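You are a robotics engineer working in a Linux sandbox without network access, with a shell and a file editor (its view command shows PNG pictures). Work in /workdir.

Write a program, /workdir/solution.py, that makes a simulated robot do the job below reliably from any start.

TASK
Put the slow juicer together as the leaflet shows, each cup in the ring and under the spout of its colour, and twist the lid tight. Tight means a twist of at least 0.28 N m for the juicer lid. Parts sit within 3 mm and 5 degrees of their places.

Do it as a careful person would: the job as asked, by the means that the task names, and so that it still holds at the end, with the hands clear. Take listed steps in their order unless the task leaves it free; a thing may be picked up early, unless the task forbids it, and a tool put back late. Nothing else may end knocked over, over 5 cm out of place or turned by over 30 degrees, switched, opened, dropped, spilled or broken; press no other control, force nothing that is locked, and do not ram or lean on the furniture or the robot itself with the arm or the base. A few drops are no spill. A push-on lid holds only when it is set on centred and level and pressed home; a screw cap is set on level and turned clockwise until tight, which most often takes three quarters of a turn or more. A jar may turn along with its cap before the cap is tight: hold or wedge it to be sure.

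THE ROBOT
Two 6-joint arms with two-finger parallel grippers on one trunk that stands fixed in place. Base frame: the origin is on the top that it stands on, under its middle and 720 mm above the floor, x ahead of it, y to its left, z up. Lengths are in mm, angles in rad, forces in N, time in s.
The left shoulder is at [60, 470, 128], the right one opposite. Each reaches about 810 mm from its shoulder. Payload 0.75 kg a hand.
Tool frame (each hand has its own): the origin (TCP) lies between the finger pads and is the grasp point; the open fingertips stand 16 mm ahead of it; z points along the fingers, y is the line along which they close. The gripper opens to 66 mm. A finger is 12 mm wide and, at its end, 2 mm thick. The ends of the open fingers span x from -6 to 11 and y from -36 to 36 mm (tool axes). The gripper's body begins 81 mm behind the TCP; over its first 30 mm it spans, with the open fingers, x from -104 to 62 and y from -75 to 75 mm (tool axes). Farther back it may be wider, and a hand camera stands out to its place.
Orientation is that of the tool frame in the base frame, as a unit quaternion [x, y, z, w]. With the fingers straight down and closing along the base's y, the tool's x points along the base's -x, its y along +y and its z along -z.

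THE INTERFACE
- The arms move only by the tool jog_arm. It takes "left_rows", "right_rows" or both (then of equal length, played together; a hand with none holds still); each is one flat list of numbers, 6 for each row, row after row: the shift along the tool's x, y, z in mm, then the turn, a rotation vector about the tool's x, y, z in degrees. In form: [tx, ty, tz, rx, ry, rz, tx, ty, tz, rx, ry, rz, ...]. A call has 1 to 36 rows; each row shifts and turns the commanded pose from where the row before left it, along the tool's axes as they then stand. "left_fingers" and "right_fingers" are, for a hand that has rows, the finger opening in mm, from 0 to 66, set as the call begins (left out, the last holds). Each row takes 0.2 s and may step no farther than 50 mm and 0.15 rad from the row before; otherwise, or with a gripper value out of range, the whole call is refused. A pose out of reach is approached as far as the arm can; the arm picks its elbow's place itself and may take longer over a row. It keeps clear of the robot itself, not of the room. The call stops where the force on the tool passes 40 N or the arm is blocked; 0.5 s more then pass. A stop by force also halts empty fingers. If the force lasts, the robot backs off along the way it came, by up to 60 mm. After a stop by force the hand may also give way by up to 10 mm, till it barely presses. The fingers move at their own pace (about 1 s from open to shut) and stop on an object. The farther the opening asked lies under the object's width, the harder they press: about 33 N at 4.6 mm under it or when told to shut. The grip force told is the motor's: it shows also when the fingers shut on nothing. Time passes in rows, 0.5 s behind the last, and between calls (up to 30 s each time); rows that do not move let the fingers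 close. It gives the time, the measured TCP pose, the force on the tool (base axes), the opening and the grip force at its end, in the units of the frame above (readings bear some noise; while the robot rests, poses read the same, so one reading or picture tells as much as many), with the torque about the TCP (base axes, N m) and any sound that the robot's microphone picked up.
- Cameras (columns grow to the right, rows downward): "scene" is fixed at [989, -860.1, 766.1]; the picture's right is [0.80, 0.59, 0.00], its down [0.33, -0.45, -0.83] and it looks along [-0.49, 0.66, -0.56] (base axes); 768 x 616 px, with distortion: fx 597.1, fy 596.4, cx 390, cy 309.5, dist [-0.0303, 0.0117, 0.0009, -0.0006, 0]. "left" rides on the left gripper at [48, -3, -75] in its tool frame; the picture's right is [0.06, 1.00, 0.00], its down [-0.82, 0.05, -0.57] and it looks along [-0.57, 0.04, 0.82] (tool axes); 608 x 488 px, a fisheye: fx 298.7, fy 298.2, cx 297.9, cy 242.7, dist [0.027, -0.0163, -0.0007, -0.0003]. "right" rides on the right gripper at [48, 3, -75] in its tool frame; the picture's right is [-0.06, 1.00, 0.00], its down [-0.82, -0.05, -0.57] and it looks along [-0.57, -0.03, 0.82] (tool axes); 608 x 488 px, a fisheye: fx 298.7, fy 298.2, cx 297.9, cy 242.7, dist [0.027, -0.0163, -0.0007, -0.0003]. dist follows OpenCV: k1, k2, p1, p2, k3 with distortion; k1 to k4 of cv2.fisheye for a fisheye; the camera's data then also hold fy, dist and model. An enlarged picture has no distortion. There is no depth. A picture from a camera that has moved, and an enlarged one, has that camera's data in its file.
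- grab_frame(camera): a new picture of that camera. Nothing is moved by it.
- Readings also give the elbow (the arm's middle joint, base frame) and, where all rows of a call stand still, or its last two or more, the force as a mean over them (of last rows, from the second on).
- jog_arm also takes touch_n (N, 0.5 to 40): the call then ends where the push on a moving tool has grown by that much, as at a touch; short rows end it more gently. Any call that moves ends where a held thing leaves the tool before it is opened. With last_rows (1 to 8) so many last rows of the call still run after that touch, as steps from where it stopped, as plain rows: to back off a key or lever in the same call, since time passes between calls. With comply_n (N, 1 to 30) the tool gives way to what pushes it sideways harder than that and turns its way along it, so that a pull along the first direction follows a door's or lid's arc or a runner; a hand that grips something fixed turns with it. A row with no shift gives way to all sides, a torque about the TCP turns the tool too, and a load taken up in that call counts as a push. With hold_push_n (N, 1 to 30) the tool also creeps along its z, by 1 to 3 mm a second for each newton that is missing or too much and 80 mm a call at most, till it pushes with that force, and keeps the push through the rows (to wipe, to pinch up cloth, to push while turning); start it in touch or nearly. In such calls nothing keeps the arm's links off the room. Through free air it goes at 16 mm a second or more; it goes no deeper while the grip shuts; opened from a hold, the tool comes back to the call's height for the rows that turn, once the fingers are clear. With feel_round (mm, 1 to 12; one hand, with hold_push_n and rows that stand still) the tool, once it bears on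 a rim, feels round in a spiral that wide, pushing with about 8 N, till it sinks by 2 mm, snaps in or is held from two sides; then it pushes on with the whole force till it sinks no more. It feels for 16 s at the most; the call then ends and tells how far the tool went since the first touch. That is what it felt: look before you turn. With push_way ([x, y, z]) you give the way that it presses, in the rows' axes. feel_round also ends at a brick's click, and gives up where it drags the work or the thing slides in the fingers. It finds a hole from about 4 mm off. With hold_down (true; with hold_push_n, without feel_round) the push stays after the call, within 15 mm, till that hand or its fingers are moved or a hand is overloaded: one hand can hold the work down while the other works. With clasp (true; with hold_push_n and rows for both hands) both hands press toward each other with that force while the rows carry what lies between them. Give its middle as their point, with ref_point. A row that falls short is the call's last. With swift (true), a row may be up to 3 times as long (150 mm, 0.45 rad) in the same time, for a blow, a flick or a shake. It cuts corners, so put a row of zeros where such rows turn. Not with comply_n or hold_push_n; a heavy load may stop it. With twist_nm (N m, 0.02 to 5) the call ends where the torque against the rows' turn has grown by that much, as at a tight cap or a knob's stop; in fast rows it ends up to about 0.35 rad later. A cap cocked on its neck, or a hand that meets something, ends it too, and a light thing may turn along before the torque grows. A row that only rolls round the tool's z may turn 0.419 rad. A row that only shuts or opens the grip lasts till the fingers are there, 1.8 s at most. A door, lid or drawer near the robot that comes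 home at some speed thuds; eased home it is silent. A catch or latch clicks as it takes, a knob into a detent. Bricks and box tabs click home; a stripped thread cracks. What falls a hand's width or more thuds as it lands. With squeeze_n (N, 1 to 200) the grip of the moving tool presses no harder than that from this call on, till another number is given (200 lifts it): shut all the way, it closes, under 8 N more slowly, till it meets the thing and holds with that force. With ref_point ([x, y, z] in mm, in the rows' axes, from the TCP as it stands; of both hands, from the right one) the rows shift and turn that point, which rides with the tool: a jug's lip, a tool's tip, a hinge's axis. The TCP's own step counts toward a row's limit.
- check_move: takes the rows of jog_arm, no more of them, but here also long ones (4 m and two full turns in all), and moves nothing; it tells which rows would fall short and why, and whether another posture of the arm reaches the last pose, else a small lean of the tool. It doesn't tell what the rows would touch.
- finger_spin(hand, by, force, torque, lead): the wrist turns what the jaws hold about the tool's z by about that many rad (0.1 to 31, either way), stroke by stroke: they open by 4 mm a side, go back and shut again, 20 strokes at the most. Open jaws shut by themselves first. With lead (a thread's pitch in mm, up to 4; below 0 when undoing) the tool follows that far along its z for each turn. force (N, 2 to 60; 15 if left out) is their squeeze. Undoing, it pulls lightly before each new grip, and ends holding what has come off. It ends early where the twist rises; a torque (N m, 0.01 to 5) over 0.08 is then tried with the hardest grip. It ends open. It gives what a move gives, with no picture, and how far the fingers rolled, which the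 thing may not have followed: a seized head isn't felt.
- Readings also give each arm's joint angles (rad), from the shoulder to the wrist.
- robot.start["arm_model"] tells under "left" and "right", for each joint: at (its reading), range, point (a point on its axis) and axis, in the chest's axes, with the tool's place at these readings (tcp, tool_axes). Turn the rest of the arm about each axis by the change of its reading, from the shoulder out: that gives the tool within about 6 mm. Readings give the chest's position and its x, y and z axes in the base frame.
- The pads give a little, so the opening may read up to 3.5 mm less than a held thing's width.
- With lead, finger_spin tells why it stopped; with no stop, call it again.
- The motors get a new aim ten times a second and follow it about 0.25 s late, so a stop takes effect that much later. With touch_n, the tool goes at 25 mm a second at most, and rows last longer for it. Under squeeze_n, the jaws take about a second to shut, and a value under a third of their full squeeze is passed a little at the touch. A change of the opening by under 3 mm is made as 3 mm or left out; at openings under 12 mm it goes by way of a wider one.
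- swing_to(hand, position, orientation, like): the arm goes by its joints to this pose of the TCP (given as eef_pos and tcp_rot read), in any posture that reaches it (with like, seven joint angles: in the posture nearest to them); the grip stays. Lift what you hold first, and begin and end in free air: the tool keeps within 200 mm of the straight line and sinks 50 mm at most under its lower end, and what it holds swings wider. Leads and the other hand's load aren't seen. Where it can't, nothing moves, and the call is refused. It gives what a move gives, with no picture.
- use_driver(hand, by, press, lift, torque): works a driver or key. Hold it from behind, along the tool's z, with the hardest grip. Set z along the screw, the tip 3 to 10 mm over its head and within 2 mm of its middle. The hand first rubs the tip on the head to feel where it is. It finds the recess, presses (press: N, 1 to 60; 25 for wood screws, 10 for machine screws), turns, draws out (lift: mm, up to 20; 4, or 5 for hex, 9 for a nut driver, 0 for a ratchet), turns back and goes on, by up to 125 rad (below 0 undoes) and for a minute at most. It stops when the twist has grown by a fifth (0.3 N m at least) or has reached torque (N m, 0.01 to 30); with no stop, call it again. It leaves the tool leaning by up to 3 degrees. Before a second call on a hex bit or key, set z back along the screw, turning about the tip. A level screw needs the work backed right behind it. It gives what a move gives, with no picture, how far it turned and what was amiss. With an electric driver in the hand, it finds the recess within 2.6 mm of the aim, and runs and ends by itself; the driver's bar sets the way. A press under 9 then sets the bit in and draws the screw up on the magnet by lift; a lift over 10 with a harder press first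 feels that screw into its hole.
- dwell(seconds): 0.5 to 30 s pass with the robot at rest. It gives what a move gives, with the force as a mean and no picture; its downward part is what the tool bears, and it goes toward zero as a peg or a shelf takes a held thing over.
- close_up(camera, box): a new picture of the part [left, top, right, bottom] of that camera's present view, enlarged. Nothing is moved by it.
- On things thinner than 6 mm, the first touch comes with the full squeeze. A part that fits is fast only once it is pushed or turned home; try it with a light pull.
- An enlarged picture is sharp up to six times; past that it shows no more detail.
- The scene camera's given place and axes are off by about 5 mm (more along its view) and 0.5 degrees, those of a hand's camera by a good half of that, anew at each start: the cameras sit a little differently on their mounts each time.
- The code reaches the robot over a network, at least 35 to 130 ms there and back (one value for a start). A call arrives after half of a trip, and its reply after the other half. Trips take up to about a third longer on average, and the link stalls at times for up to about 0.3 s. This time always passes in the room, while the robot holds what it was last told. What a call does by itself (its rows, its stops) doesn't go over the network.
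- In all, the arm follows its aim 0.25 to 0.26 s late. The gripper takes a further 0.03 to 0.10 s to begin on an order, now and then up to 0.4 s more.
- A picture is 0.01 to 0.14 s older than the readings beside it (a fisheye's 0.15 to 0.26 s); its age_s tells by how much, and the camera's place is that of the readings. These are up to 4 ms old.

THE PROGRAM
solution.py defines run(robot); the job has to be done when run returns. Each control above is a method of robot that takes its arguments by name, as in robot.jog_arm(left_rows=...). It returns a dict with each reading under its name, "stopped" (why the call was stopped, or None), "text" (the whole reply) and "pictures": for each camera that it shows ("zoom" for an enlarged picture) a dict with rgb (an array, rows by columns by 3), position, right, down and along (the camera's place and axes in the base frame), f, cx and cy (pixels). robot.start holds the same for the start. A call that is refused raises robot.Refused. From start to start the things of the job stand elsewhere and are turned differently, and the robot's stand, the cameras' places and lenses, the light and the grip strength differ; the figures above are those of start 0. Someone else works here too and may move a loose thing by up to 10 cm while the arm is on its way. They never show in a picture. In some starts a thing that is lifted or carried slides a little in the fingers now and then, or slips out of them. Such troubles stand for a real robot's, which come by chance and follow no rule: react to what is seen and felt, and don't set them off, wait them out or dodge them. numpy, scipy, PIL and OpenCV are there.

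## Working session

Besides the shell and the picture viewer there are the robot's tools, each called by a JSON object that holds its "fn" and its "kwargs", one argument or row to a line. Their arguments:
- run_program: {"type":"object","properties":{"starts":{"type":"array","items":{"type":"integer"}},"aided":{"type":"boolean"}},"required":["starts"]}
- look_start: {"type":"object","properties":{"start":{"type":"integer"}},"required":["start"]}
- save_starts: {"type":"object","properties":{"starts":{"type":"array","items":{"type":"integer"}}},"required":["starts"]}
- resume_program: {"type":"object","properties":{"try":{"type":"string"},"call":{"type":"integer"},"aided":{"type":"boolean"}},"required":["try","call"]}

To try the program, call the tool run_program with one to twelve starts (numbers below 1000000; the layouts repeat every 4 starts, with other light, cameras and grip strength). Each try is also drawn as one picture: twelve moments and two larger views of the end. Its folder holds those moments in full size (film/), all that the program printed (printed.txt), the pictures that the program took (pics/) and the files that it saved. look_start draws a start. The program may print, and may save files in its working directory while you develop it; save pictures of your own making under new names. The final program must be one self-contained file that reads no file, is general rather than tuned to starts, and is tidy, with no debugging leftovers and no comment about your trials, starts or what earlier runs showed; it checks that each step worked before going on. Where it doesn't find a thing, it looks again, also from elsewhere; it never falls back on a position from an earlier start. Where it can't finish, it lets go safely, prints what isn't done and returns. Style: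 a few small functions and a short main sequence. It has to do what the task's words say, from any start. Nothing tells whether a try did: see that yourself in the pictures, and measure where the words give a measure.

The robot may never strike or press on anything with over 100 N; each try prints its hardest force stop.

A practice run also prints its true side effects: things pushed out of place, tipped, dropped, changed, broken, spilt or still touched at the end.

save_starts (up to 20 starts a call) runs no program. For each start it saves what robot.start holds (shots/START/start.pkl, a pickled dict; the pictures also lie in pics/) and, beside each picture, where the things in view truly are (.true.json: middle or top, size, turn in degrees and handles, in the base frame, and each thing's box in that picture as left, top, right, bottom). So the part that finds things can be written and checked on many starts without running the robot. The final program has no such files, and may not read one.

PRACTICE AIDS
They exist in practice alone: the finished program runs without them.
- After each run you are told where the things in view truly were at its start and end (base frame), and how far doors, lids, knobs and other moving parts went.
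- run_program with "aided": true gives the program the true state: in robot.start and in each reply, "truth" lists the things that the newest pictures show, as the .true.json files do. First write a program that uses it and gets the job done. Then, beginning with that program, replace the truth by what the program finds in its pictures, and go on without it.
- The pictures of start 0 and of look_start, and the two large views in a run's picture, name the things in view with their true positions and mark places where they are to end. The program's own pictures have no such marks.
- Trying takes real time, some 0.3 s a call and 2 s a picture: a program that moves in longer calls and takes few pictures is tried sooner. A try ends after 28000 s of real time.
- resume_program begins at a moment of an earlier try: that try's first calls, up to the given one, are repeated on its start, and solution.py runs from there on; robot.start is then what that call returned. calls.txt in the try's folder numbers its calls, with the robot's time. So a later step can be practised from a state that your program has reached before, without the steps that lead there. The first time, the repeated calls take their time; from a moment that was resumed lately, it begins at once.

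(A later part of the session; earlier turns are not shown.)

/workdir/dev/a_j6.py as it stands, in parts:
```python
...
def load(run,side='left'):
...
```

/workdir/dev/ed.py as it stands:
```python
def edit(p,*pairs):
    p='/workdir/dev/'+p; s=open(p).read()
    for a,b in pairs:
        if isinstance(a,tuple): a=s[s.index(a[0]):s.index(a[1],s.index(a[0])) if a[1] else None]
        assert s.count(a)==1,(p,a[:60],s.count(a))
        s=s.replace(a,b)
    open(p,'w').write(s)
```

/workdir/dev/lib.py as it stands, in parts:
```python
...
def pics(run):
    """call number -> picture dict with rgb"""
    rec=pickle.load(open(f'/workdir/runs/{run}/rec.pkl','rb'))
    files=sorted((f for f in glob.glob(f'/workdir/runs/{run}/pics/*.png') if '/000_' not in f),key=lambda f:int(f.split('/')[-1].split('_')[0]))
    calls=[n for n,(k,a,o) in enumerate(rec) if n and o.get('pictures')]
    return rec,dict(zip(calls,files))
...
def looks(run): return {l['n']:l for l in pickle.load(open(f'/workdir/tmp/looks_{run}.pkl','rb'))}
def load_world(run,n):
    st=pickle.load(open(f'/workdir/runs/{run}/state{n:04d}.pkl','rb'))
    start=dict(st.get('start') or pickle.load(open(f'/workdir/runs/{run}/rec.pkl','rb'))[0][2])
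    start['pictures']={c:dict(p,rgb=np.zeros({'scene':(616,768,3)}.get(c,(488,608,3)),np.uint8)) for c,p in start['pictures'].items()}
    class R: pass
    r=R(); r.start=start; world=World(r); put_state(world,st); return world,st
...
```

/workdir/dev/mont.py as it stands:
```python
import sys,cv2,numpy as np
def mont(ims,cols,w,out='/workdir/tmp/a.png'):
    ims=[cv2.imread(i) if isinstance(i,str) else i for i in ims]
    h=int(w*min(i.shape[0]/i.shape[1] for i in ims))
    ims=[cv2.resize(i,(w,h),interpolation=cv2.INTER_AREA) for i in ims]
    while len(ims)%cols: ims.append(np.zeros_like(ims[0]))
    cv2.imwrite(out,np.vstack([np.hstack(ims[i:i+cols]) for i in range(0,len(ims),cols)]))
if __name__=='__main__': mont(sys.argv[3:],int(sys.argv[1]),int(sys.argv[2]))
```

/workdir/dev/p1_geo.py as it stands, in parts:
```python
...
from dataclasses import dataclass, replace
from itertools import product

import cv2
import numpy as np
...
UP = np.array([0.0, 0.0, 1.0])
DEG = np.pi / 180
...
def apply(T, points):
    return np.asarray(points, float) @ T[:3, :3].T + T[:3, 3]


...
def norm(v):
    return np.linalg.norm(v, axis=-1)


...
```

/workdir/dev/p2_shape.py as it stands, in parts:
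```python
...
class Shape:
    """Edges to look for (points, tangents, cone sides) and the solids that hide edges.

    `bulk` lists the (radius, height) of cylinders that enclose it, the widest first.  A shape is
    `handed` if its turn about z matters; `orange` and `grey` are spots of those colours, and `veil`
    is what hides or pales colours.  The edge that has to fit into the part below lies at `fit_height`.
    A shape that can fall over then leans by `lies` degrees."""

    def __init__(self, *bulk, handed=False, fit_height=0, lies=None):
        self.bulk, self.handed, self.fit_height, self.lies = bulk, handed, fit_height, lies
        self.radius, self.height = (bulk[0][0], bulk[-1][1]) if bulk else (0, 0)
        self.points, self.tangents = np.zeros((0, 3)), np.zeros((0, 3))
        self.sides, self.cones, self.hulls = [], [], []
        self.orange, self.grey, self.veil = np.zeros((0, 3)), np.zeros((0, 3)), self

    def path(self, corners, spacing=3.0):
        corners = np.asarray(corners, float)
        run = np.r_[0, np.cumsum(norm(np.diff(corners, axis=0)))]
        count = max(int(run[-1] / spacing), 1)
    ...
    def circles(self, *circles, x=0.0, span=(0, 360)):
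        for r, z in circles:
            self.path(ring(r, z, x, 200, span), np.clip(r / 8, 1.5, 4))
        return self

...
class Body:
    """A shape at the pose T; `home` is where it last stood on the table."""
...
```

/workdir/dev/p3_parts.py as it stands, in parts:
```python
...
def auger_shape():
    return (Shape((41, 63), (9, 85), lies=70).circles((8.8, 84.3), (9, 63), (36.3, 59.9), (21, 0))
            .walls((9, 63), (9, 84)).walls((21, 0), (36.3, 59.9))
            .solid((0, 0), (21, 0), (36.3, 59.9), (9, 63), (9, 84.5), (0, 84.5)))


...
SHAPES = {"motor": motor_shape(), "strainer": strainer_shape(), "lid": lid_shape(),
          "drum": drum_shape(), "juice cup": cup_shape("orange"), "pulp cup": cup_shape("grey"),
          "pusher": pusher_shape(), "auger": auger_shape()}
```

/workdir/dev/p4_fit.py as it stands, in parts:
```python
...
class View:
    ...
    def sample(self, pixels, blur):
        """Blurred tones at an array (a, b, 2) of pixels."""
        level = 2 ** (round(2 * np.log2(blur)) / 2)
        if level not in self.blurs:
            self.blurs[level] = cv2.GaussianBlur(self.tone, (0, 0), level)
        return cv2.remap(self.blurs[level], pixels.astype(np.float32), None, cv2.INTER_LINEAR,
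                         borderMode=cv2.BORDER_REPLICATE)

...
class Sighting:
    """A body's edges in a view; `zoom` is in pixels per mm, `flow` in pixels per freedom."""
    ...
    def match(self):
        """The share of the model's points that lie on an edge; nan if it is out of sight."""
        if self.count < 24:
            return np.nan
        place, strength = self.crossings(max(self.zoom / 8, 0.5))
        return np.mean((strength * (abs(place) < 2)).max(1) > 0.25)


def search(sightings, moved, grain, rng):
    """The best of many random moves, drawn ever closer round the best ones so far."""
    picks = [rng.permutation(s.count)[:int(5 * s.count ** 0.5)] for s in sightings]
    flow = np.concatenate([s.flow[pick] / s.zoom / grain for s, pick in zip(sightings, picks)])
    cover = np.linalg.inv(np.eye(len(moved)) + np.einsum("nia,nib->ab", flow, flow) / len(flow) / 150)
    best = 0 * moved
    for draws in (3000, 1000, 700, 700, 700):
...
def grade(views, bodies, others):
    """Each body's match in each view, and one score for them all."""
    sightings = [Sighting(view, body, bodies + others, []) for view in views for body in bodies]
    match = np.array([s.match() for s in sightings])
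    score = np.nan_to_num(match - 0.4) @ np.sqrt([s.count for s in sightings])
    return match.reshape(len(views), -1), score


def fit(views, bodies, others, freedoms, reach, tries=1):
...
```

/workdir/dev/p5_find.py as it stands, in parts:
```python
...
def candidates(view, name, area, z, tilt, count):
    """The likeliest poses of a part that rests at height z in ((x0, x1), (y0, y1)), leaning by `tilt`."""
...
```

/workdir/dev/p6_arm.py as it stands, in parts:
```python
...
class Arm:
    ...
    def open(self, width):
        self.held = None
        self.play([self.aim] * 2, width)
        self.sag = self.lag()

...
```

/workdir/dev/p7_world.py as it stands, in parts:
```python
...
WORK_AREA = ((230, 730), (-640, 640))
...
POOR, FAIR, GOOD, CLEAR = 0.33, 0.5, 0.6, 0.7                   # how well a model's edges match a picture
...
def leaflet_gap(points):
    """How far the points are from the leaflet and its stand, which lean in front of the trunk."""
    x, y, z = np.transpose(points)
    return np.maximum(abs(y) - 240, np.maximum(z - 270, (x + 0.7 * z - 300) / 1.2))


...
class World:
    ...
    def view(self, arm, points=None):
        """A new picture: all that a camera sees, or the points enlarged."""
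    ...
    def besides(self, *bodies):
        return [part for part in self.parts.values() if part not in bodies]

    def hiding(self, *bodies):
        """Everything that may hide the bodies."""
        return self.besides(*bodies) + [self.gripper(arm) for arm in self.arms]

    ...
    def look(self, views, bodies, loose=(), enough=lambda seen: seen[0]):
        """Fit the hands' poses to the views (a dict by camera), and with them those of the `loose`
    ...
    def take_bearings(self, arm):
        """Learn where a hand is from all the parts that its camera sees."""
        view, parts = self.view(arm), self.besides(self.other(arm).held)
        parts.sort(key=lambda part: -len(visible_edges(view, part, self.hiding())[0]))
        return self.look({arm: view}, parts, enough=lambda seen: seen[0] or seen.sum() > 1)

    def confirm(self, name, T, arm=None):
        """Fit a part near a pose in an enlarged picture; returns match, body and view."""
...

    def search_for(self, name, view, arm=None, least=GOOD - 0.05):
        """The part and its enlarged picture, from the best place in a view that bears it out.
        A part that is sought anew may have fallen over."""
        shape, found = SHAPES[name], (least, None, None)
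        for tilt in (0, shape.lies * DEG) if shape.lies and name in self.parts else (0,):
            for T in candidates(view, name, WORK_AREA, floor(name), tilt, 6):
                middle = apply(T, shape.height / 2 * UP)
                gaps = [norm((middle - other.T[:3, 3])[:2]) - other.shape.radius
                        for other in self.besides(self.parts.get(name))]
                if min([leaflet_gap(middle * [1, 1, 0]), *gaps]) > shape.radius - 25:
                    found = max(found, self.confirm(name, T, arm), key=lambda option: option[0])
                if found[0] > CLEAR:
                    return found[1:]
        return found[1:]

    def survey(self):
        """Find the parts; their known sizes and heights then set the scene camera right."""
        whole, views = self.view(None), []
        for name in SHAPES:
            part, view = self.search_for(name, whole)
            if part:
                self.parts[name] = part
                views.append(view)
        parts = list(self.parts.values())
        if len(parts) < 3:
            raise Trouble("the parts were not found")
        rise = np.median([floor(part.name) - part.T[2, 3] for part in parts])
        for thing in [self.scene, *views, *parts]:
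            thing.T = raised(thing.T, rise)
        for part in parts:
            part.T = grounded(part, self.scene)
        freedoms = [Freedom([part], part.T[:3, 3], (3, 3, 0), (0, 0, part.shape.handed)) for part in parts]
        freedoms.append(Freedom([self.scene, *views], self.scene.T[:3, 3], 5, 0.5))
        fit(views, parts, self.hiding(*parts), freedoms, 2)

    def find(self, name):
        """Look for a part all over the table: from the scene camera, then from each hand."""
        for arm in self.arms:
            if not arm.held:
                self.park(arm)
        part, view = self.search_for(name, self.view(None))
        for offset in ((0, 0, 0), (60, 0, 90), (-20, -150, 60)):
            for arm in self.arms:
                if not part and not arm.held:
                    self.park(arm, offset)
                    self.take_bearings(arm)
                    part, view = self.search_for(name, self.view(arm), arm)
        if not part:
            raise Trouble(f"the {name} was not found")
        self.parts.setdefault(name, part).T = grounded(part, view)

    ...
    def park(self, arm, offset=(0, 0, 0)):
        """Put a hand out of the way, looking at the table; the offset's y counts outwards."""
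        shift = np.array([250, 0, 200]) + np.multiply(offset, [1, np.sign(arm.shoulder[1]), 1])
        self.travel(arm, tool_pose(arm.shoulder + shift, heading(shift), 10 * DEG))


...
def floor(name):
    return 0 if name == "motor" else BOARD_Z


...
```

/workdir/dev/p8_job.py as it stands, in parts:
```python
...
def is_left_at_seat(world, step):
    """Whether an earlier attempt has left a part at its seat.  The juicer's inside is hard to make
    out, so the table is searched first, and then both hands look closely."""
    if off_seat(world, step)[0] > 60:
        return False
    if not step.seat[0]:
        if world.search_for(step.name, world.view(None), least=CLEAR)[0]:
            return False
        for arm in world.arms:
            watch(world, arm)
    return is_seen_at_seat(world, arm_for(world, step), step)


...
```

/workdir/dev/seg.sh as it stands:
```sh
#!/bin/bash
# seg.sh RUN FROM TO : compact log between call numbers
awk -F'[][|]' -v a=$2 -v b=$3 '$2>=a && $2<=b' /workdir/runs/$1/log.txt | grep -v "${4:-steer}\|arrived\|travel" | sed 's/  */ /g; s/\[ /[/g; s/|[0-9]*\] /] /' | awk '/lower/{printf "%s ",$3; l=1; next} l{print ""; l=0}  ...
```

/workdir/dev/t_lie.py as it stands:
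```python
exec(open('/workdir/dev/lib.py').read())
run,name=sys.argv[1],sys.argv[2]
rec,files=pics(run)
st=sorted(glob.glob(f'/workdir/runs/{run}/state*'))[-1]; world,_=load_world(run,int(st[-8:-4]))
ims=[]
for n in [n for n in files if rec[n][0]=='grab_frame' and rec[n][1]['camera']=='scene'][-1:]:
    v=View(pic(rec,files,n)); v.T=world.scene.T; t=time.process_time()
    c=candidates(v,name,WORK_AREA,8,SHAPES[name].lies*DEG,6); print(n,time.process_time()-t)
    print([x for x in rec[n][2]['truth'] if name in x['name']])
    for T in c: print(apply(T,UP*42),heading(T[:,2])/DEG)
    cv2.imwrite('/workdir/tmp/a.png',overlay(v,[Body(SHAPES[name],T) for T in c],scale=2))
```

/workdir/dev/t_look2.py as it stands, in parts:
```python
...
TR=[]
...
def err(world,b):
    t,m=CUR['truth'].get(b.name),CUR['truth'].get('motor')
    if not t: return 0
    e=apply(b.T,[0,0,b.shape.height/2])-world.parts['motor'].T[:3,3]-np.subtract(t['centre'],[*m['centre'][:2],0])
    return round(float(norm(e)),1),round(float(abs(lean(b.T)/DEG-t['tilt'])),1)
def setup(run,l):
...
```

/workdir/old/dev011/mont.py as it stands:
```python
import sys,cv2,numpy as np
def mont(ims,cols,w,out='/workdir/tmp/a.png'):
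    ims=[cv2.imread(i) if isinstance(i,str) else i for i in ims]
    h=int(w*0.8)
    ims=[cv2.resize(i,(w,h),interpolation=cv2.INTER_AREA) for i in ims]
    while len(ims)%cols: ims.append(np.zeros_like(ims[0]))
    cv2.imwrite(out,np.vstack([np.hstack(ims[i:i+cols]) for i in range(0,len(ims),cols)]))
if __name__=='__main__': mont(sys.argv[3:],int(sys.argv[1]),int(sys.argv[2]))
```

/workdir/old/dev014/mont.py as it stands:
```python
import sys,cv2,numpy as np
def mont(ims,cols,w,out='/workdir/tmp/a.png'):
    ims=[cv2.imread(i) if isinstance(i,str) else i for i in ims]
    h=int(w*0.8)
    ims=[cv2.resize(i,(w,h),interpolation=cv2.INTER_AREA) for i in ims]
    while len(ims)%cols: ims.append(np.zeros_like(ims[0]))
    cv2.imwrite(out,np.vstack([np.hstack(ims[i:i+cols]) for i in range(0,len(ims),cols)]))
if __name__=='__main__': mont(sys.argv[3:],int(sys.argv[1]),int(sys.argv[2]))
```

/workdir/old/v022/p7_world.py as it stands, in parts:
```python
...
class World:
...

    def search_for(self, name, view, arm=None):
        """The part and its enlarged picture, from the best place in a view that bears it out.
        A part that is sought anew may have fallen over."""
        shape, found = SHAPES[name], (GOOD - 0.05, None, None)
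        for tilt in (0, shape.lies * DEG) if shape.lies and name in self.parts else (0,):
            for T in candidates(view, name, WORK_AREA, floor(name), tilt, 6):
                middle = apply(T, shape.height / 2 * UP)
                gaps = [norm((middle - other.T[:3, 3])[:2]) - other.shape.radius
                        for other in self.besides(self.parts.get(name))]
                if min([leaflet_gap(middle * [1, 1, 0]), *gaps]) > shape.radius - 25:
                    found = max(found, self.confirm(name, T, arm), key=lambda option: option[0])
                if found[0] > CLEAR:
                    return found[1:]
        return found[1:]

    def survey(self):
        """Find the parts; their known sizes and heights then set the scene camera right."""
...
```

```bash
cd /workdir; cat > dev/a_moved.py <<'E'
import pickle,sys,glob,numpy as np
for d in sorted(glob.glob('/workdir/runs/0[12]*_start*')):
    try: rec=pickle.load(open(d+'/rec.pkl','rb'))
    except Exception as e: continue
    last={}
    for n,(k,a,o) in enumerate(rec):
        for t in o.get('truth') or []:
            nm=t['name']; c=np.array(t['centre'])
            if nm in last:
                c0,y0,n0=last[nm]
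                if 12<np.linalg.norm((c-c0)[:2])<130 and abs(c[2]-c0[2])<1.5 and c[2]<90 and t.get('tilt',0)<2: print(d.split('/')[-1],n0,n,nm,c0[:2],(c-c0)[:2],'%.0f'%np.linalg.norm((c-c0)[:2]),'turn',t['yaw']-y0)
            last[nm]=(c,t['yaw'],n)
E
python3 dev/a_moved.py; python3 - <<'E'
import glob,json,pickle,numpy as np
P=[]
for d in sorted(glob.glob('/workdir/shots/*')):
    for f in glob.glob(d+'/pics/*scene*.true.json')+glob.glob(d+'/*scene*.true.json'):
        j=json.load(open(f)); j=j if isinstance(j,list) else j.get('things',j)
        m=[t for t in j if 'motor' in t['name']][0]; dr=[t for t in j if 'drum' in t['name']]
        print(d.split('/')[-1],m['centre'][:2],m['yaw'],dr and (dr[0]['centre'][:2],dr[0]['yaw']),end=' | ')
E
```

```text
011_start2 42 43 juice cup [ 482. -136.] [-1. 13.] 13 turn 0.0
011_start4 85 86 pulp cup [471.  70.] [ -1. -12.] 12 turn 0.0
011_start5 46 47 juice cup [ 462. -170.] [-1. 19.] 19 turn 0.0
011_start5 87 88 pulp cup [474.  78.] [ -1. -12.] 12 turn 1.0
015_start4 135 136 juicer auger [ 537. -280.] [15.  5.] 16 turn -12.0
015_start4 136 137 juicer auger [ 552. -275.] [30.  7.] 31 turn -23.0
020_start0 27 28 juice cup [ 537. -410.] [ 1. 53.] 53 turn -1.0
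020_start4 23 24 juice cup [ 537. -410.] [-32.  60.] 68 turn 1.0
020_start7 128 129 juicer drum [ 415. -340.] [30. -4.] 30 turn 0.0
021_start2 23 24 juice cup [ 556. -403.] [-35.  59.] 69 turn 1.0
021_start21 73 74 pulp cup [537. 378.] [-31. -40.] 51 turn 0.0
022_start11 72 73 pulp cup [561. 362.] [-44. -29.] 53 turn 1.0
022_start12 23 24 juice cup [ 537. -410.] [-36.  54.] 65 turn -3.0
022_start22 888 889 juicer pusher [382. 234.] [77. -6.] 77 turn 2.0
022_start23 284 285 juicer lid [413. 363.] [ 30. -55.] 63 turn 1.0
022_start25 138 139 juicer drum [ 426. -366.] [ 16. -25.] 30 turn 0.0
023_start24 26 27 juice cup [ 537. -410.] [-20.  49.] 53 turn 0.0
025_start23 24 25 juice cup [ 553. -410.] [ 6. 54.] 54 turn 0.0
026_start26 46 47 juicer motor [500. -16.] [33. 39.] 51 turn 4.0
0 [470.0, -50.0] 89.0 ([399.0, -340.0], 90.0) | 1 [469.0, -45.0] 86.0 ([426.0, -366.0], 97.0) | 10 [500.0, -16.0] 81.0 ([415.0, -340.0], 93.0) | 11 [469.0, -45.0] 88.0 ([415.0, -340.0], 90.0) | 12 [470.0, -50.0] 89.0 ([399.0, -340.0], 90.0) | 13 [469.0, -45.0] 86.0 ([426.0, -366.0], 97.0) | 14 [500.0, -16.0] 81.0 ([415.0, -340.0], 93.0) | 15 [469.0, -45.0] 88.0 ([415.0, -340.0], 90.0) | 16 [470.0, -50.0] 89.0 ([399.0, -340.0], 90.0) | 17 [469.0, -45.0] 86.0 ([426.0, -366.0], 97.0) | 18 [500.0, -16.0] 81.0 ([415.0, -340.0], 93.0) | 19 [469.0, -45.0] 88.0 ([415.0, -340.0], 90.0) | 2 [500.0, -16.0] 81.0 ([415.0, -340.0], 93.0) | 3 [469.0, -45.0] 88.0 ([415.0, -340.0], 90.0) | 4 [470.0, -50.0] 89.0 ([399.0, -340.0], 90.0) | 5 [469.0, -45.0] 86.0 ([426.0, -366.0], 97.0) | 6 [500.0, -16.0] 81.0 ([415.0, -340.0], 93.0) | 7 [469.0, -45.0] 88.0 ([415.0, -340.0], 90.0) | 8 [470.0, -50.0] 89.0 ([399.0, -340.0], 90.0) | 9 [469.0, -45.0] 86.0 ([426.0, -366.0], 97.0) | 
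```

```bash
cd /workdir; dev/seg.sh 026_start26 528 558 | cut -c1-210; ls runs/026_start26/look05[3-5]*; python3 dev/mont.py 1 1500 runs/026_start26/look0539.jpg runs/022_start23/look027[5-8].jpg
```

```text
[528] look motor 13.3 r:76/76,62,31,63 [9.3 1.5] est [0. 0. 0. 0.] TRUE [0. 0. 0. 0.]
[528] CHECKPOINT auger 528
[532] look drum 20.7 l:65/73,76,27,52,71 [16. 1.2] est [0.2 0.8 123.8 0.1] TRUE [0. 0. 125. 0.]
[536] look drum 37.5 r:75/80,82,80,40,54,65,91 [10.3 1. ] est [0.2 0.8 123.8 0.1] TRUE [0. 0. 125. 0.]
[539] look auger 83.2 s:65/69,82,78,93,94|l:60/67,76,64,71,50|r:50/80,78,72,96,56 [0.8 0.4] [0.4 0.2] [0.3 1.2] [1.2 0. ] [0.1 0.1] est [0.5 -0.6 138.7 1.2] TRUE [3. -321. -25. 69.]
[539] look auger 80.7 s:63/66,82,77,93,94|l:51/66,75,64,71,39|r:58/79,77,73,96,56 [0.7 0.4] [0.4 0.2] [1.1 0.5] [0.3 0. ] [0. 0.] est [-2.5 -1.7 140.2 5.5] TRUE [3. -321. -25. 69.]
[539] OFF auger [0.1 -0.3 1.2] [0. 0.1]
[539] PROBE auger True
[545] look auger 0.0 s:0/ est [-44.5 81.5 8. 0. ] TRUE [3. -321. -25. 69.]
[546] look auger 0.0 s:0/ est [-53.5 120.5 8. 0. ] TRUE [3. -321. -25. 69.]
[547] look auger 0.0 s:0/ est [-64. 176. 8. 0.] TRUE [3. -321. -25. 69.]
[548] look auger 0.0 s:0/ est [-59.5 162.5 8. 0. ] TRUE [3. -321. -25. 69.]
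[549] look auger 0.0 s:59/ est [-0.7 -319. 22.8 68.2] TRUE [3. -321. -25. 69.]
[558] look auger 82.0 s:67/69,82,79,93,94|l:53/69,76,61,73,38|r:42/80,76,77,96,65 [0.2 0.1] [0.7 0.1] [0.5 0.4] [1.1 0. ] [0.1 0. ] est [0.2 -0.1 139.1 0.4] TRUE [3. -321. -25. 69.]
[558] look auger 81.5 s:59/67,82,78,93,94|l:47/68,75,62,73,42|r:58/80,76,77,96,65 [0.2 0.1] [0.6 0.1] [0.2 0.1] [0.2 0. ] [0. 0.] est [-1.2 -1.2 140.2 6.8] TRUE [3. -321. -25. 69.]
[558] OFF auger [0.5 0.1 0.4] [0.5 -0.2]
[558] CHECKPOINT lid 558
runs/026_start26/look0532.jpg
runs/026_start26/look0536.jpg
runs/026_start26/look0539.jpg
runs/026_start26/look0539b.jpg
runs/026_start26/look0545.jpg
runs/026_start26/look0546.jpg
runs/026_start26/look0547.jpg
runs/026_start26/look0548.jpg
runs/026_start26/look0549.jpg
runs/026_start26/look0558.jpg
runs/026_start26/look0558b.jpg
runs/026_start26/look0559.jpg
```

View /workdir/tmp/a.png

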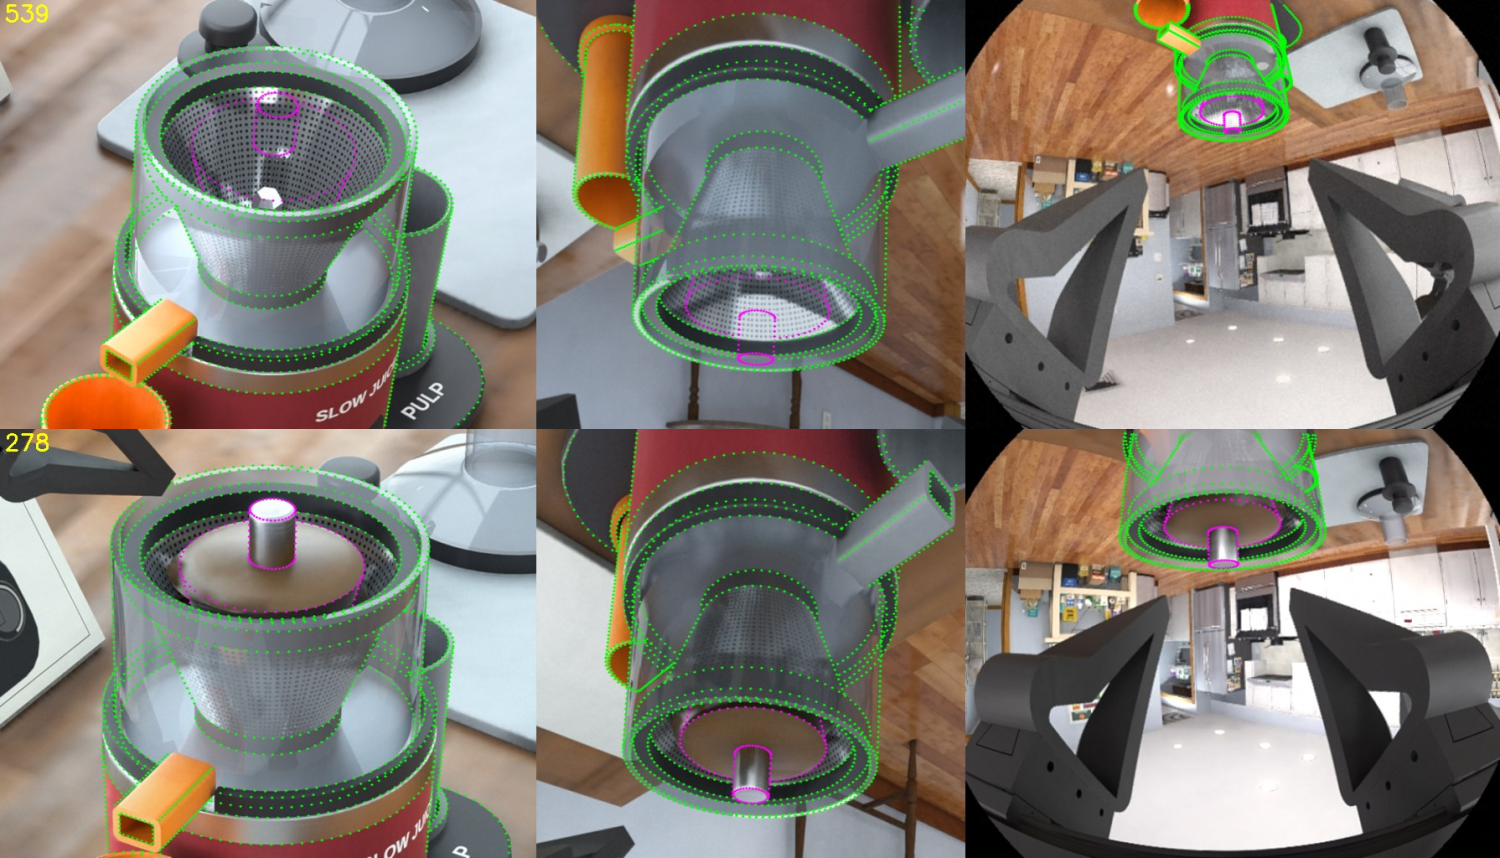

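```bash
cd /workdir; sed -n 40,80p dev/lib.py; cat dev/t_look2.py; dev/seg.sh 026_start26 185 200 xx | cut -c1-200; grep 'travel' runs/026_start26/log.txt | awk -F'[][|]' '$2>180 && $2<320' | cut -c1-110
```

```text
    class R: pass
    r=R(); r.start=start; world=World(r); put_state(world,st); return world,st
def put_state(world,st):
    world.parts={n:Body(SHAPES[n],T.copy(),n) for n,T in st['parts'].items()}; world.stack=[world.parts[n] for n in st['stack']]; world.scene.T=st['scene']
    for a,d in zip(world.arms,st['arms']): vars(a).update(d); a.held=world.parts.get(d['held'])
def rd(o,side): return pose(o[side+'_eef_pos'],Rotation.from_quat(o[side+'_tcp_rot']).as_rotvec())
def df(a,b): return np.r_[a[:3,3]-b[:3,3],rotvec(a@inv(b))/DEG]
"""Replay recorded looks with the present code. usage: t_look2.py MODE RUN..."""
exec(open('/workdir/dev/lib.py').read())
import multiprocessing as mp, warnings; warnings.simplefilter('ignore')
TR=[]
def show(world,views,bodies,others,match,rides,freedoms,good,score): TR.append((int(good),round(float(score),1),match[:,0].round(2).tolist(),err(world,bodies[0])))
CUR={}
def err(world,b):
    t,m=CUR['truth'].get(b.name),CUR['truth'].get('motor')
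    if not t: return 0
    e=apply(b.T,[0,0,b.shape.height/2])-world.parts['motor'].T[:3,3]-np.subtract(t['centre'],[*m['centre'][:2],0])
    return round(float(norm(e)),1),round(float(abs(lean(b.T)/DEG-t['tilt'])),1)
def setup(run,l):
    rec,files=PIC[run]
    world=W[run]; put_state(world,l)
    for a in world.arms: a.grasp=None
    views={}
    for side,d in l['views'].items():
        views[{'left':world.arms[0],'right':world.arms[1],None:None}[side]]=mkview(d|{'file':files[d['n']]})
    vs=list(views.values())
    loose=[([vs[m] if isinstance(m,int) else world.parts[m] for m in g[0]],*g[1:]) for g in l['loose']]
    k=l['kw']['key']
    kw={'enough':(lambda seen: seen[0] or seen.sum()>1)} if not loose else {'enough':(lambda seen: seen[0] and seen[1:].any())} if k==2 else {}
    CUR['truth']=l['truth']
    return world,views,[world.parts[b] for b in l['bodies']],loose,kw
def one(job):
    run,i,slide=job; l=LL[run][i]; world,views,bodies,loose,kw=setup(run,l); TR.clear()
    if slide:
        a=[a for a in world.arms if a.held][0]; rng=np.random.default_rng(i)
        a.held.T=about(apply(a.tool,PAD),a.tool[:3,1]*rng.normal()*3*DEG,UP*slide)@a.held.T; a.in_hand=inv(a.tool)@a.held.T
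    t=time.process_time(); ok=world.look(views,bodies,loose,**kw)
    return run[4:],l['n'],bodies[0].name,slide,ok,err(world,bodies[0]),round(time.process_time()-t,1),list(TR)
mode,runs=sys.argv[1],sys.argv[2:]
PIC={r:pics(r) for r in runs}; LL={r:pickle.load(open(f'/workdir/runs/{r}/looks.pkl','rb')) for r in runs}
W={r:load_world(r,int(sorted(glob.glob(f'/workdir/runs/{r}/state*'))[0][-8:-4]))[0] for r in runs}
jobs=[]
for r in runs:
    log=open(f'/workdir/runs/{r}/log.txt').read(); import re
    bad={int(x) for x in re.findall(r'\[(\d+)\|\d+\]  BADLOOK',log)}; seen={}
    for i,l in enumerate(LL[r]):
        held=[a['held'] for a in l['arms'] if a['held']]
        key=(l['bodies'][0],l['kw']['key'],bool(held)); seen[key]=seen.get(key,0)+1
        if mode=='bad' and (l['n'] in bad and seen.setdefault(('b',*key),[]).__len__()<3 or (r,l['n']) in {('021_start7',82),('021_start7',87)}): jobs.append((r,i,0)); seen.setdefault(('b',*key),[]).append(1)
        if mode=='slide' and held and l['loose'] and l['kw']['key']==2 and seen[key]<=2: jobs+=[(r,i,0),(r,i,(8,15)[seen[key]%2])]
        if mode=='all' and seen[key]%3==0 and seen[key]<13: jobs.append((r,i,0))
print(len(jobs),'jobs')
with mp.Pool(2) as p: out=p.map(one,jobs,1)
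pickle.dump(out,open('/workdir/tmp/t_look2.pkl','wb'))
for o in out:
    if mode=='bad' or not o[4] or o[5] and (o[5][0]>3 or o[5][1]>2): print(*o)
E=np.array([o[5] for o in out if o[4] and o[5]]); print('ok',sum(o[4] for o in out),'of',len(out),'wide',sum(len(o[7])>1 for o in out),'median err',np.median(E,0),'cpu',np.mean([o[6] for o in out]))
[185] look drum 34.4 s:83/55|r:72/62,90,37,84,48 [0.3 0. ] [0.1 0. ] [0.8 0. ] est [-120.7 -362.3 7.5 0. ] TRUE [-118. -363. 8. 0.]
[186] steer [0. 0. 0. -5.1 -3.1 1.3] [0. -0. -0.] [-0.4 -1.1 -1.1 -0.1 0.1 0.2] [-2.1 -0.1 0.8]
[186] grasp miss [-0.4 -1.1 -1.1 -0.1 0.1 0.2]
[187] width 4.20
[190] look drum 12.8 s:69/55|r:54/29,69,30,50 [0.8 0.2] [3. 4.8] [0.3 0. ] est [-119.6 -365.3 47.1 4.5] TRUE [-117. -366. 41. 6.]
[190] look drum 18.4 s:82/59|r:67/30,72,25,48 [0.7 0.2] [0.1 0.1] [0.7 0. ] est [-120.1 -365.1 47.1 5.8] TRUE [-117. -366. 41. 6.]
[190] look drum 18.6 s:83/67|r:66/30,72,22,48 [0.2 0.1] [0. 0.] [0.6 0. ] est [-120. -365.1 47. 5.8] TRUE [-117. -366. 41. 6.]
[190] look drum 18.3 s:83/63|r:67/28,71,19,50 [0.1 0.1] [0. 0.] [0.3 0. ] est [-120. -365. 46.9 5.8] TRUE [-117. -366. 41. 6.]
[195] look drum 55.9 s:76/80,98,73|l:62/71,74,82|r:68/42,65 [1.8 0.5] [2.9 0.2] [0.3 0.4] [0.7 0. ] est [-15.2 -11.7 187.2 0.9] TRUE [-16. -13. 186. 1.]
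[195] look drum 55.7 s:75/80,98,73|l:61/71,76,82|r:68/42,65 [1.8 0.5] [2.9 0.2] [0. 0.] [0.2 0. ] est [-15.2 -11.7 187.2 0.9] TRUE [-16. -13. 186. 1.]
[195] OFF drum [19.8 63.1 1.1] [-15.8 -11.9]
[196] steer [6.2 -40.5 67. -2.7 8.4 2.2] [0. 0. 0.] [-25.8 -21.7 -11.2 -1.9 1.7 -0. ] [8.7 7.2 1.2]
[197] steer [0. -15.5 37.2 17.2 -26.4 -11.9] [-0. 0. 0.] [-29.1 -20.2 -12.9 -1.2 2.1 0. ] [9. 9.2 2. ]
[198] steer [0. -11.9 28. 4.2 -24.5 -14. ] [-0. 0. 0.] [-27.9 -20.1 -13.6 -0.9 1.5 -0.2] [6.6 6.9 -0.1]
[199] steer [0. -10. 22.2 6.5 -16.6 -11.2] [-0. 0. 0.] [-29.5 -18.1 -13.4 -0.4 1.4 0.4] [5.3 6.1 0. ]
[200] steer [0. -8.9 20.1 -4.9 -16.9 -0.9] [-0. 0. 0.] [-29.2 -19.2 -15.3 -0.4 1.3 0. ] [8.6 8.3 1.8]
[200] TROUBLE a place is out of the right arm's reach
[200] CHECKPOINT trouble 200
[190|261] travel right gap 28 up 160.00 8.84 q [ 0.7  0.7  0.5  0.5  1.2 -0.5] 1.90
[201|291] travel right gap 28 up 43.68 180.00 q [ 0.  -0.   2.2  0.9  1.2 -1.8] 0
[209|310] travel right gap 28 up 0.00 0.00 q [ 0.  -0.4  1.6  0.   1.7  0. ] 0.01
[211|315] travel left gap 28 up 0.00 0.00 q [ 0.  -0.4  1.6  0.   1.7  0. ] 0.01
[217|324] travel left gap 28 up 0.00 0.00 q [-0.7 -0.1  1.6  0.   0.8  0. ] 0
[221|330] travel right gap 28 up 0.00 0.00 q [-0.  -0.2  2.1  0.9  1.2 -1.8] 0
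[240|352] travel right gap 28 up 160.00 3.45 q [ 0.8  0.7  0.5  0.3  1.1 -0.4] 1.90
[251|383] travel right gap 28 up 43.75 180.00 q [ 0.  -0.1  2.2  0.9  1.1 -1.9] 0
[259|402] travel right gap 28 up 0.00 0.00 q [ 0.  -0.4  1.6  0.   1.7  0. ] 0.01
[261|407] travel left gap 28 up 0.00 0.00 q [ 0.  -0.4  1.6  0.   1.7  0. ] 0.01
[267|416] travel left gap 28 up 0.00 0.00 q [-0.7 -0.1  1.6  0.   0.8  0. ] 0
[271|422] travel right gap 28 up 0.00 0.00 q [-0.  -0.2  2.1  0.9  1.2 -1.8] 0
[285|440] travel right gap 28 up 160.00 4.90 q [ 0.8  0.7  0.5  0.3  1.2 -0.4] 1.90
```

```bash
cd /workdir; python3 - <<'E'
s=open('dev/t_look2.py').read()
head=s[:s.index('def one(job)')]
open('dev/t_blank.py','w').write(head+'''
BL=Shape().circles((16,62.2),(22,61.5),(28,60.8))
def one(job):
    run,i=job; l=LL[run][i]; world,views,bodies,loose,kw=setup(run,l); TR.clear()
    ok=world.look(views,bodies,loose,**kw); a=world.parts['auger']
    sh=[Sighting(v,Body(BL,a.T),[a]+world.hiding(a),[]).match() for v in views.values()]
    return run[:3]+run[9:],l['n'],bodies[0].name,bool(ok),err(world,a),np.round(sh,2).tolist()
runs=sys.argv[1:]
PIC={r:pics(r) for r in runs}; LL={r:pickle.load(open(f'/workdir/runs/{r}/looks.pkl','rb')) for r in runs}
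W={r:load_world(r,int(sorted(glob.glob(f'/workdir/runs/{r}/state*'))[0][-8:-4]))[0] for r in runs}
jobs=[]
for r in runs:
    js=[(r,i) for i,l in enumerate(LL[r]) if l['bodies'][0]=='auger' and l['loose']]
    jobs+=js[:-3:4]+js[-3:]
with mp.Pool(2) as p: out=p.map(one,jobs,1)
for o in out: print(*o)
''')
E
time python3 dev/t_blank.py 022_start11 022_start12 022_start22 022_start23 022_start24 022_start25 025_start24 026_start26
```

```text
02211 240 auger True (2.0, 0.0) [0.03, 0.25]
02211 256 auger True (0.6, 0.2) [nan, 0.23, 0.38]
02211 285 auger True (1.2, 0.8) [0.13, 0.46, 0.37]
02211 290 auger True (1.9, 0.5) [0.18, 0.39, 0.37]
02211 303 auger True (1.6, 0.1) [0.2, 0.42, 0.35]
02211 309 auger True (2.0, 0.1) [0.11, 0.28, 0.21]
02212 264 auger True (2.4, 0.0) [0.17, 0.4]
02212 278 auger True (2.2, 0.8) [0.39, 0.49]
02212 306 auger True (1.2, 0.7) [0.31, 0.28, 0.52]
02212 317 auger True (1.5, 0.0) [0.26, 0.24, 0.48]
02212 323 auger True (1.7, 0.1) [0.15, 0.19, 0.39]
02222 342 auger True (2.0, 0.0) [0.07, 0.27]
02222 357 auger True (4.1, 0.3) [0.21, 0.38]
02222 400 auger True (1.8, 0.7) [0.26, 0.4, 0.33]
02222 424 auger True (1.5, 0.3) [0.26, 0.45, 0.37]
02222 428 auger True (1.4, 0.3) [0.23, 0.49, 0.43]
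02222 437 auger True (1.4, 0.5) [0.14, 0.37, 0.45]
02222 443 auger True (1.7, 0.0) [0.09, 0.32, 0.25]
02223 211 auger True (1.9, 0.0) [0.05, 0.13]
02223 228 auger True (0.9, 0.4) [0.41, 0.43, 0.36]
02223 261 auger True (1.6, 0.7) [0.35, 0.41, 0.34]
02223 272 auger True (1.7, 0.1) [0.21, 0.28, 0.34]
02223 278 auger True (1.8, 0.0) [0.17, 0.16, 0.26]
02224 255 auger True (2.4, 0.0) [0.09, 0.37]
02224 275 auger True (1.4, 0.2) [0.26, 0.18, 0.54]
02224 297 auger True (1.4, 0.3) [0.28, 0.28, 0.48]
02224 307 auger True (1.9, 0.4) [0.28, 0.33, 0.47]
02224 313 auger True (1.7, 0.1) [0.21, 0.23, 0.37]
02225 266 auger True (1.8, 0.0) [0.01, 0.14]
02225 282 auger True (1.0, 0.5) [0.32, 0.19, 0.3]
02225 319 auger True (1.1, 0.2) [0.22, 0.47, 0.37]
02225 327 auger True (0.7, 0.4) [0.11, 0.5, 0.38]
02225 336 auger True (1.3, 0.3) [0.2, 0.49, 0.37]
02225 342 auger True (1.8, 0.1) [0.1, 0.33, 0.25]
02524 462 auger True (2.6, 0.0) [0.07, 0.39]
02524 480 auger True (2.4, 0.0) [0.12, 0.48]
02524 484 auger True (2.1, 1.1) [0.1, 0.43]
02524 503 auger True (290.1, 68.6) [0.59, nan, 0.52]
02626 482 auger True (4.3, 0.0) [0.05, 0.34]
02626 512 auger True (3.8, 0.0) [0.11, 0.49]
02626 539 auger True (349.0, 67.8) [0.59, 0.57, 0.61]
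02626 558 auger True (349.5, 68.6) [0.64, 0.54, 0.6]
real	1m52.998s
user	3m31.545s
sys	0m1.655s
```

```bash
cd /workdir; python3 - <<'E'
s=open('dev/t_blank.py').read()
s=s.replace("sh=[Sighting(v,Body(BL,a.T),[a]+world.hiding(a),[]).match() for v in views.values()]","sh=[rough(Sighting(v,Body(BL,a.T),[a]+world.hiding(a),[])) for v in views.values()]")
s=s.replace("def one(job)","""def rough(s):
    if s.count<24: return np.nan
    return 10*np.median(norm(s.view.sample(s.pixels[None],max(0.3*s.zoom,0.7))-s.view.sample(s.pixels[None],1.5*s.zoom)))
def one(job)""").replace("js[:-3:4]+js[-3:]","js[2:-1:5]+js[-2:]")
open('dev/t_blank.py','w').write(s)
E
time python3 dev/t_blank.py 022_start11 022_start12 022_start22 022_start23 022_start24 022_start25 025_start24 026_start26
```

```text
02211 247 auger True (2.3, 0.0) [0.11999999731779099, 0.33000001311302185]
02211 280 auger True (2.0, 0.5) [nan, 0.27, 0.17]
02211 303 auger True (1.6, 0.1) [0.12999999523162842, 0.1599999964237213, 0.23000000417232513]
02211 309 auger True (2.0, 0.1) [0.09000000357627869, 0.12999999523162842, 0.09000000357627869]
02212 271 auger True (2.3, 0.0) [0.11999999731779099, 0.3400000035762787]
02212 301 auger True (0.6, 0.3) [0.1899999976158142, 0.2199999988079071, 0.25999999046325684]
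02212 317 auger True (1.5, 0.0) [0.14000000059604645, 0.12999999523162842, 0.3100000023841858]
02212 323 auger True (1.7, 0.1) [0.09000000357627869, 0.10999999940395355, 0.12999999523162842]
02222 349 auger True (2.4, 0.0) [0.10999999940395355, 0.18000000715255737]
02222 395 auger True (1.8, 0.6) [0.10999999940395355, 0.41999998688697815, 0.23000000417232513]
02222 424 auger True (1.5, 0.3) [0.17000000178813934, 0.1899999976158142, 0.25]
02222 437 auger True (1.4, 0.5) [0.15000000596046448, 0.17000000178813934, 0.2800000011920929]
02222 443 auger True (1.7, 0.0) [0.07999999821186066, 0.14000000059604645, 0.10000000149011612]
02223 219 auger True (2.5, 0.0) [0.11999999731779099, 0.1899999976158142]
02223 256 auger True (1.0, 0.0) [0.23000000417232513, 0.20999999344348907, 0.28999999165534973]
02223 272 auger True (1.7, 0.1) [0.1899999976158142, 0.12999999523162842, 0.25999999046325684]
02223 278 auger True (1.8, 0.0) [0.11999999731779099, 0.10000000149011612, 0.09000000357627869]
02224 266 auger True (2.5, 0.0) [0.10000000149011612, 0.3499999940395355]
02224 297 auger True (1.4, 0.3) [0.20999999344348907, 0.27000001072883606, 0.2800000011920929]
02224 307 auger True (1.9, 0.4) [0.1899999976158142, 0.14000000059604645, 0.28999999165534973]
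02224 313 auger True (1.7, 0.1) [0.10000000149011612, 0.10000000149011612, 0.14000000059604645]
02225 273 auger True (2.5, 0.0) [0.07000000029802322, 0.27000001072883606]
02225 312 auger True (1.9, 0.1) [0.17000000178813934, 0.23999999463558197, 0.23000000417232513]
02225 336 auger True (1.3, 0.3) [0.1599999964237213, 0.17000000178813934, 0.30000001192092896]
02225 342 auger True (1.8, 0.1) [0.10000000149011612, 0.12999999523162842, 0.07999999821186066]
02524 473 auger True (2.5, 0.0) [0.09000000357627869, 0.30000001192092896]
02524 484 auger True (2.1, 1.1) [0.17000000178813934, 0.33000001311302185]
02524 503 auger True (290.1, 68.6) [1.55, nan, 0.05]
02626 496 auger True (4.3, 0.0) [0.12999999523162842, 0.28999999165534973]
02626 539 auger True (349.0, 67.8) [1.5099999904632568, 0.6700000166893005, 0.2199999988079071]
02626 558 auger True (349.5, 68.6) [1.3899999856948853, 0.7200000286102295, 0.1899999976158142]
real	1m7.176s
user	2m8.019s
sys	0m1.208s
```

```bash
cd /workdir; python3 - <<'E'
exec(open('dev/ed.py').read())
edit('p2_shape.py',
 ("""    A shape that can fall over then leans by `lies` degrees.\"\"\"

    def __init__(self, *bulk, handed=False, fit_height=0, lies=None):
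        self.bulk, self.handed, self.fit_height, self.lies = bulk, handed, fit_height, lies
""","""    A shape that can fall over then leans by `lies` degrees.  The points of the shape `smooth` lie on
    a plain face.\"\"\"

    def __init__(self, *bulk, handed=False, fit_height=0, lies=None, smooth=None):
        self.bulk, self.handed, self.fit_height = bulk, handed, fit_height
        self.lies, self.smooth = lies, smooth
"""))
edit('p3_parts.py',
 ("""    return (Shape((41, 63), (9, 85), lies=70).circles((8.8, 84.3), (9, 63), (36.3, 59.9), (21, 0))
""","""    return (Shape((41, 63), (9, 85), lies=70, smooth=Shape().circles((16, 62.2), (22, 61.5), (28, 60.8)))
            .circles((8.8, 84.3), (9, 63), (36.3, 59.9), (21, 0))
"""))
edit('p4_fit.py',
 ("""        return np.mean((strength * (abs(place) < 2)).max(1) > 0.25)
""","""        return np.mean((strength * (abs(place) < 2)).max(1) > 0.25)

    def is_rough(self):
        \"\"\"Whether the points lie on a fine pattern, such as the strainer's mesh, where any edge fits.\"\"\"
        if self.count < 24:
            return False
        fine, coarse = (self.view.sample(self.pixels[None], max(mm * self.zoom, 0.7)) for mm in (0.3, 1.5))
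        return np.median(norm(fine - coarse)) > 0.08
"""),
 ("""    match = np.array([s.match() for s in sightings])
""","""    match = np.array([s.match() for s in sightings])
    if bodies[0].shape.smooth:
        face = Body(bodies[0].shape.smooth, bodies[0].T)
        match[::len(bodies)] *= [not Sighting(view, face, bodies + others, []).is_rough() for view in views]
"""))
edit('p7_world.py',
 (("    def search_for(","    def survey("),'''    def search_for(self, name, view, arm=None):
        """Match, body and enlarged picture of the best place for a part in a view.
        A part that is sought anew may have fallen over."""
        shape, found = SHAPES[name], [(GOOD - 0.05, None, None)]
        for tilt in (0, shape.lies * DEG) if shape.lies and name in self.parts else (0,):
            for T in candidates(view, name, WORK_AREA, floor(name), tilt, 6):
                middle = apply(T, shape.height / 2 * UP)
                gaps = [norm((middle - other.T[:3, 3])[:2]) - other.shape.radius
                        for other in self.besides(self.parts.get(name))]
                if min([leaflet_gap(middle * [1, 1, 0]), *gaps]) > shape.radius - 25:
                    found.append(self.confirm(name, T, arm))
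                if found[-1][0] > CLEAR:
                    return found[-1]
        return max(found, key=itemgetter(0))

'''),
 ("""            part, view = self.search_for(name, whole)""","""            _, part, view = self.search_for(name, whole)"""),
 (("""        part, view = self.search_for(name, self.view(None))""","""        if not part:
            raise"""),'''        found = [self.search_for(name, self.view(None))]
        for offset, arm in product(((0, 0, 0), (60, 0, 90), (-20, -150, 60)), self.arms):
            if found[-1][0] < CLEAR and not arm.held:
                self.park(arm, offset)
                self.take_bearings(arm)
                found.append(self.search_for(name, self.view(arm), arm))
        _, part, view = max(found, key=itemgetter(0))
'''))
edit('p8_job.py',("""world.view(None), least=CLEAR)[0]:""","""world.view(None))[0] > CLEAR:"""))
edit('p1_geo.py',("from itertools import product\n","from itertools import product\nfrom operator import itemgetter\n"))
import re
for f in ('p4_fit','p5_find','p6_arm','p7_world','p8_job'):
    s=open(f'dev/{f}.py').read()
    s=re.sub(r'key=lambda (option|result): \1\[(\d)\]',r'key=itemgetter(\2)',s)
    s=re.sub(r'key=lambda (result|route): \1\[:2\]',r'key=itemgetter(0, 1)',s)
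    open(f'dev/{f}.py','w').write(s)
E
grep -n 'lambda' dev/p[1-8]*.py | cut -c1-140; python3 dev/t_lie.py 026_start25 'juice cup'; grep -h 'look [a-z ]* 0.0 s:' runs/022_*/log.txt | awk '{n=$3; if($4=="cup")n=n"cup"; for(i=1;i<=NF;i++) if($i ~ /^s:/){v=substr($i,3); sub("/","",v); if(v+0>54) a[n]=a[n]" "v}} END{for(k in a) print k,a[k]}'
```

```text
dev/p5_find.py:72:    return [T for _, T in sorted(found, key=lambda option: -option[0])[:count]]
dev/p7_world.py:92:    def look(self, views, bodies, loose=(), enough=lambda seen: seen[0]):
dev/p7_world.py:118:            for free in filter(lambda free: free.spread[0] > 1.2, rides):
dev/p7_world.py:141:        parts.sort(key=lambda part: -len(visible_edges(view, part, self.hiding())[0]))
dev/p7_world.py:142:        return self.look({arm: view}, parts, enough=lambda seen: seen[0] or seen.sum() > 1)
dev/p7_world.py:152:        body.T = max(both_ways(body.T), key=lambda T: colour_score(view, Body(body.shape, T), others)
dev/p8_job.py:89:    return min(world.arms, key=lambda arm: norm(home[:3, 3] - arm.shoulder))
dev/p8_job.py:163:    seen = world.look(views, bodies, loose, enough=lambda seen: seen[0] and seen[1:].any())
dev/p8_job.py:414:                   key=lambda turn: grasp_cost(world, arm, grasp.turned(turn), home, 40))
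dev/p8_job.py:425:    for arm in sorted(world.arms, key=lambda arm: not arm.grasp):
119 28.774075722
[{'name': 'juice cup', 'centre': [592.0, -414.0, 35.0], 'size': [58.0, 55.0, 95.0], 'yaw': 104.0, 'tilt': 89, 'foot_top_z': [6.0, 63.0]}]
[436.19 438.58  35.08] 15.000000000000002
[361.62 430.17  35.08] -69.99999999999999
[298.33 378.12  35.08] 19.999999999999996
[369.88 407.83  35.08] 109.99999999999999
[360.12 436.17  35.08] -69.99999999999999
[223.47 111.21  35.08] -50.00000000000001
drum  83 85 76 81 80 80 72 83 79 82 79 86 61
strainer  95 94 90 92 94 96 90 92 93 95 94 81 92
lid  85 87 79 84 87 90 79 88 85 87 78 88
auger  64 73 66 74 71 75 57 58 68 65 74 64 68
motor  82 84 87 76 88 82 85 75
juicecup  92 95 95 95 97 94 95 94 97 89 96 82 95
pulpcup  94 94 98 94 93 95 96 96 98 94 94 97 98
pusher  77 63 76 76 83 75 83 74 88 77 81 74
```

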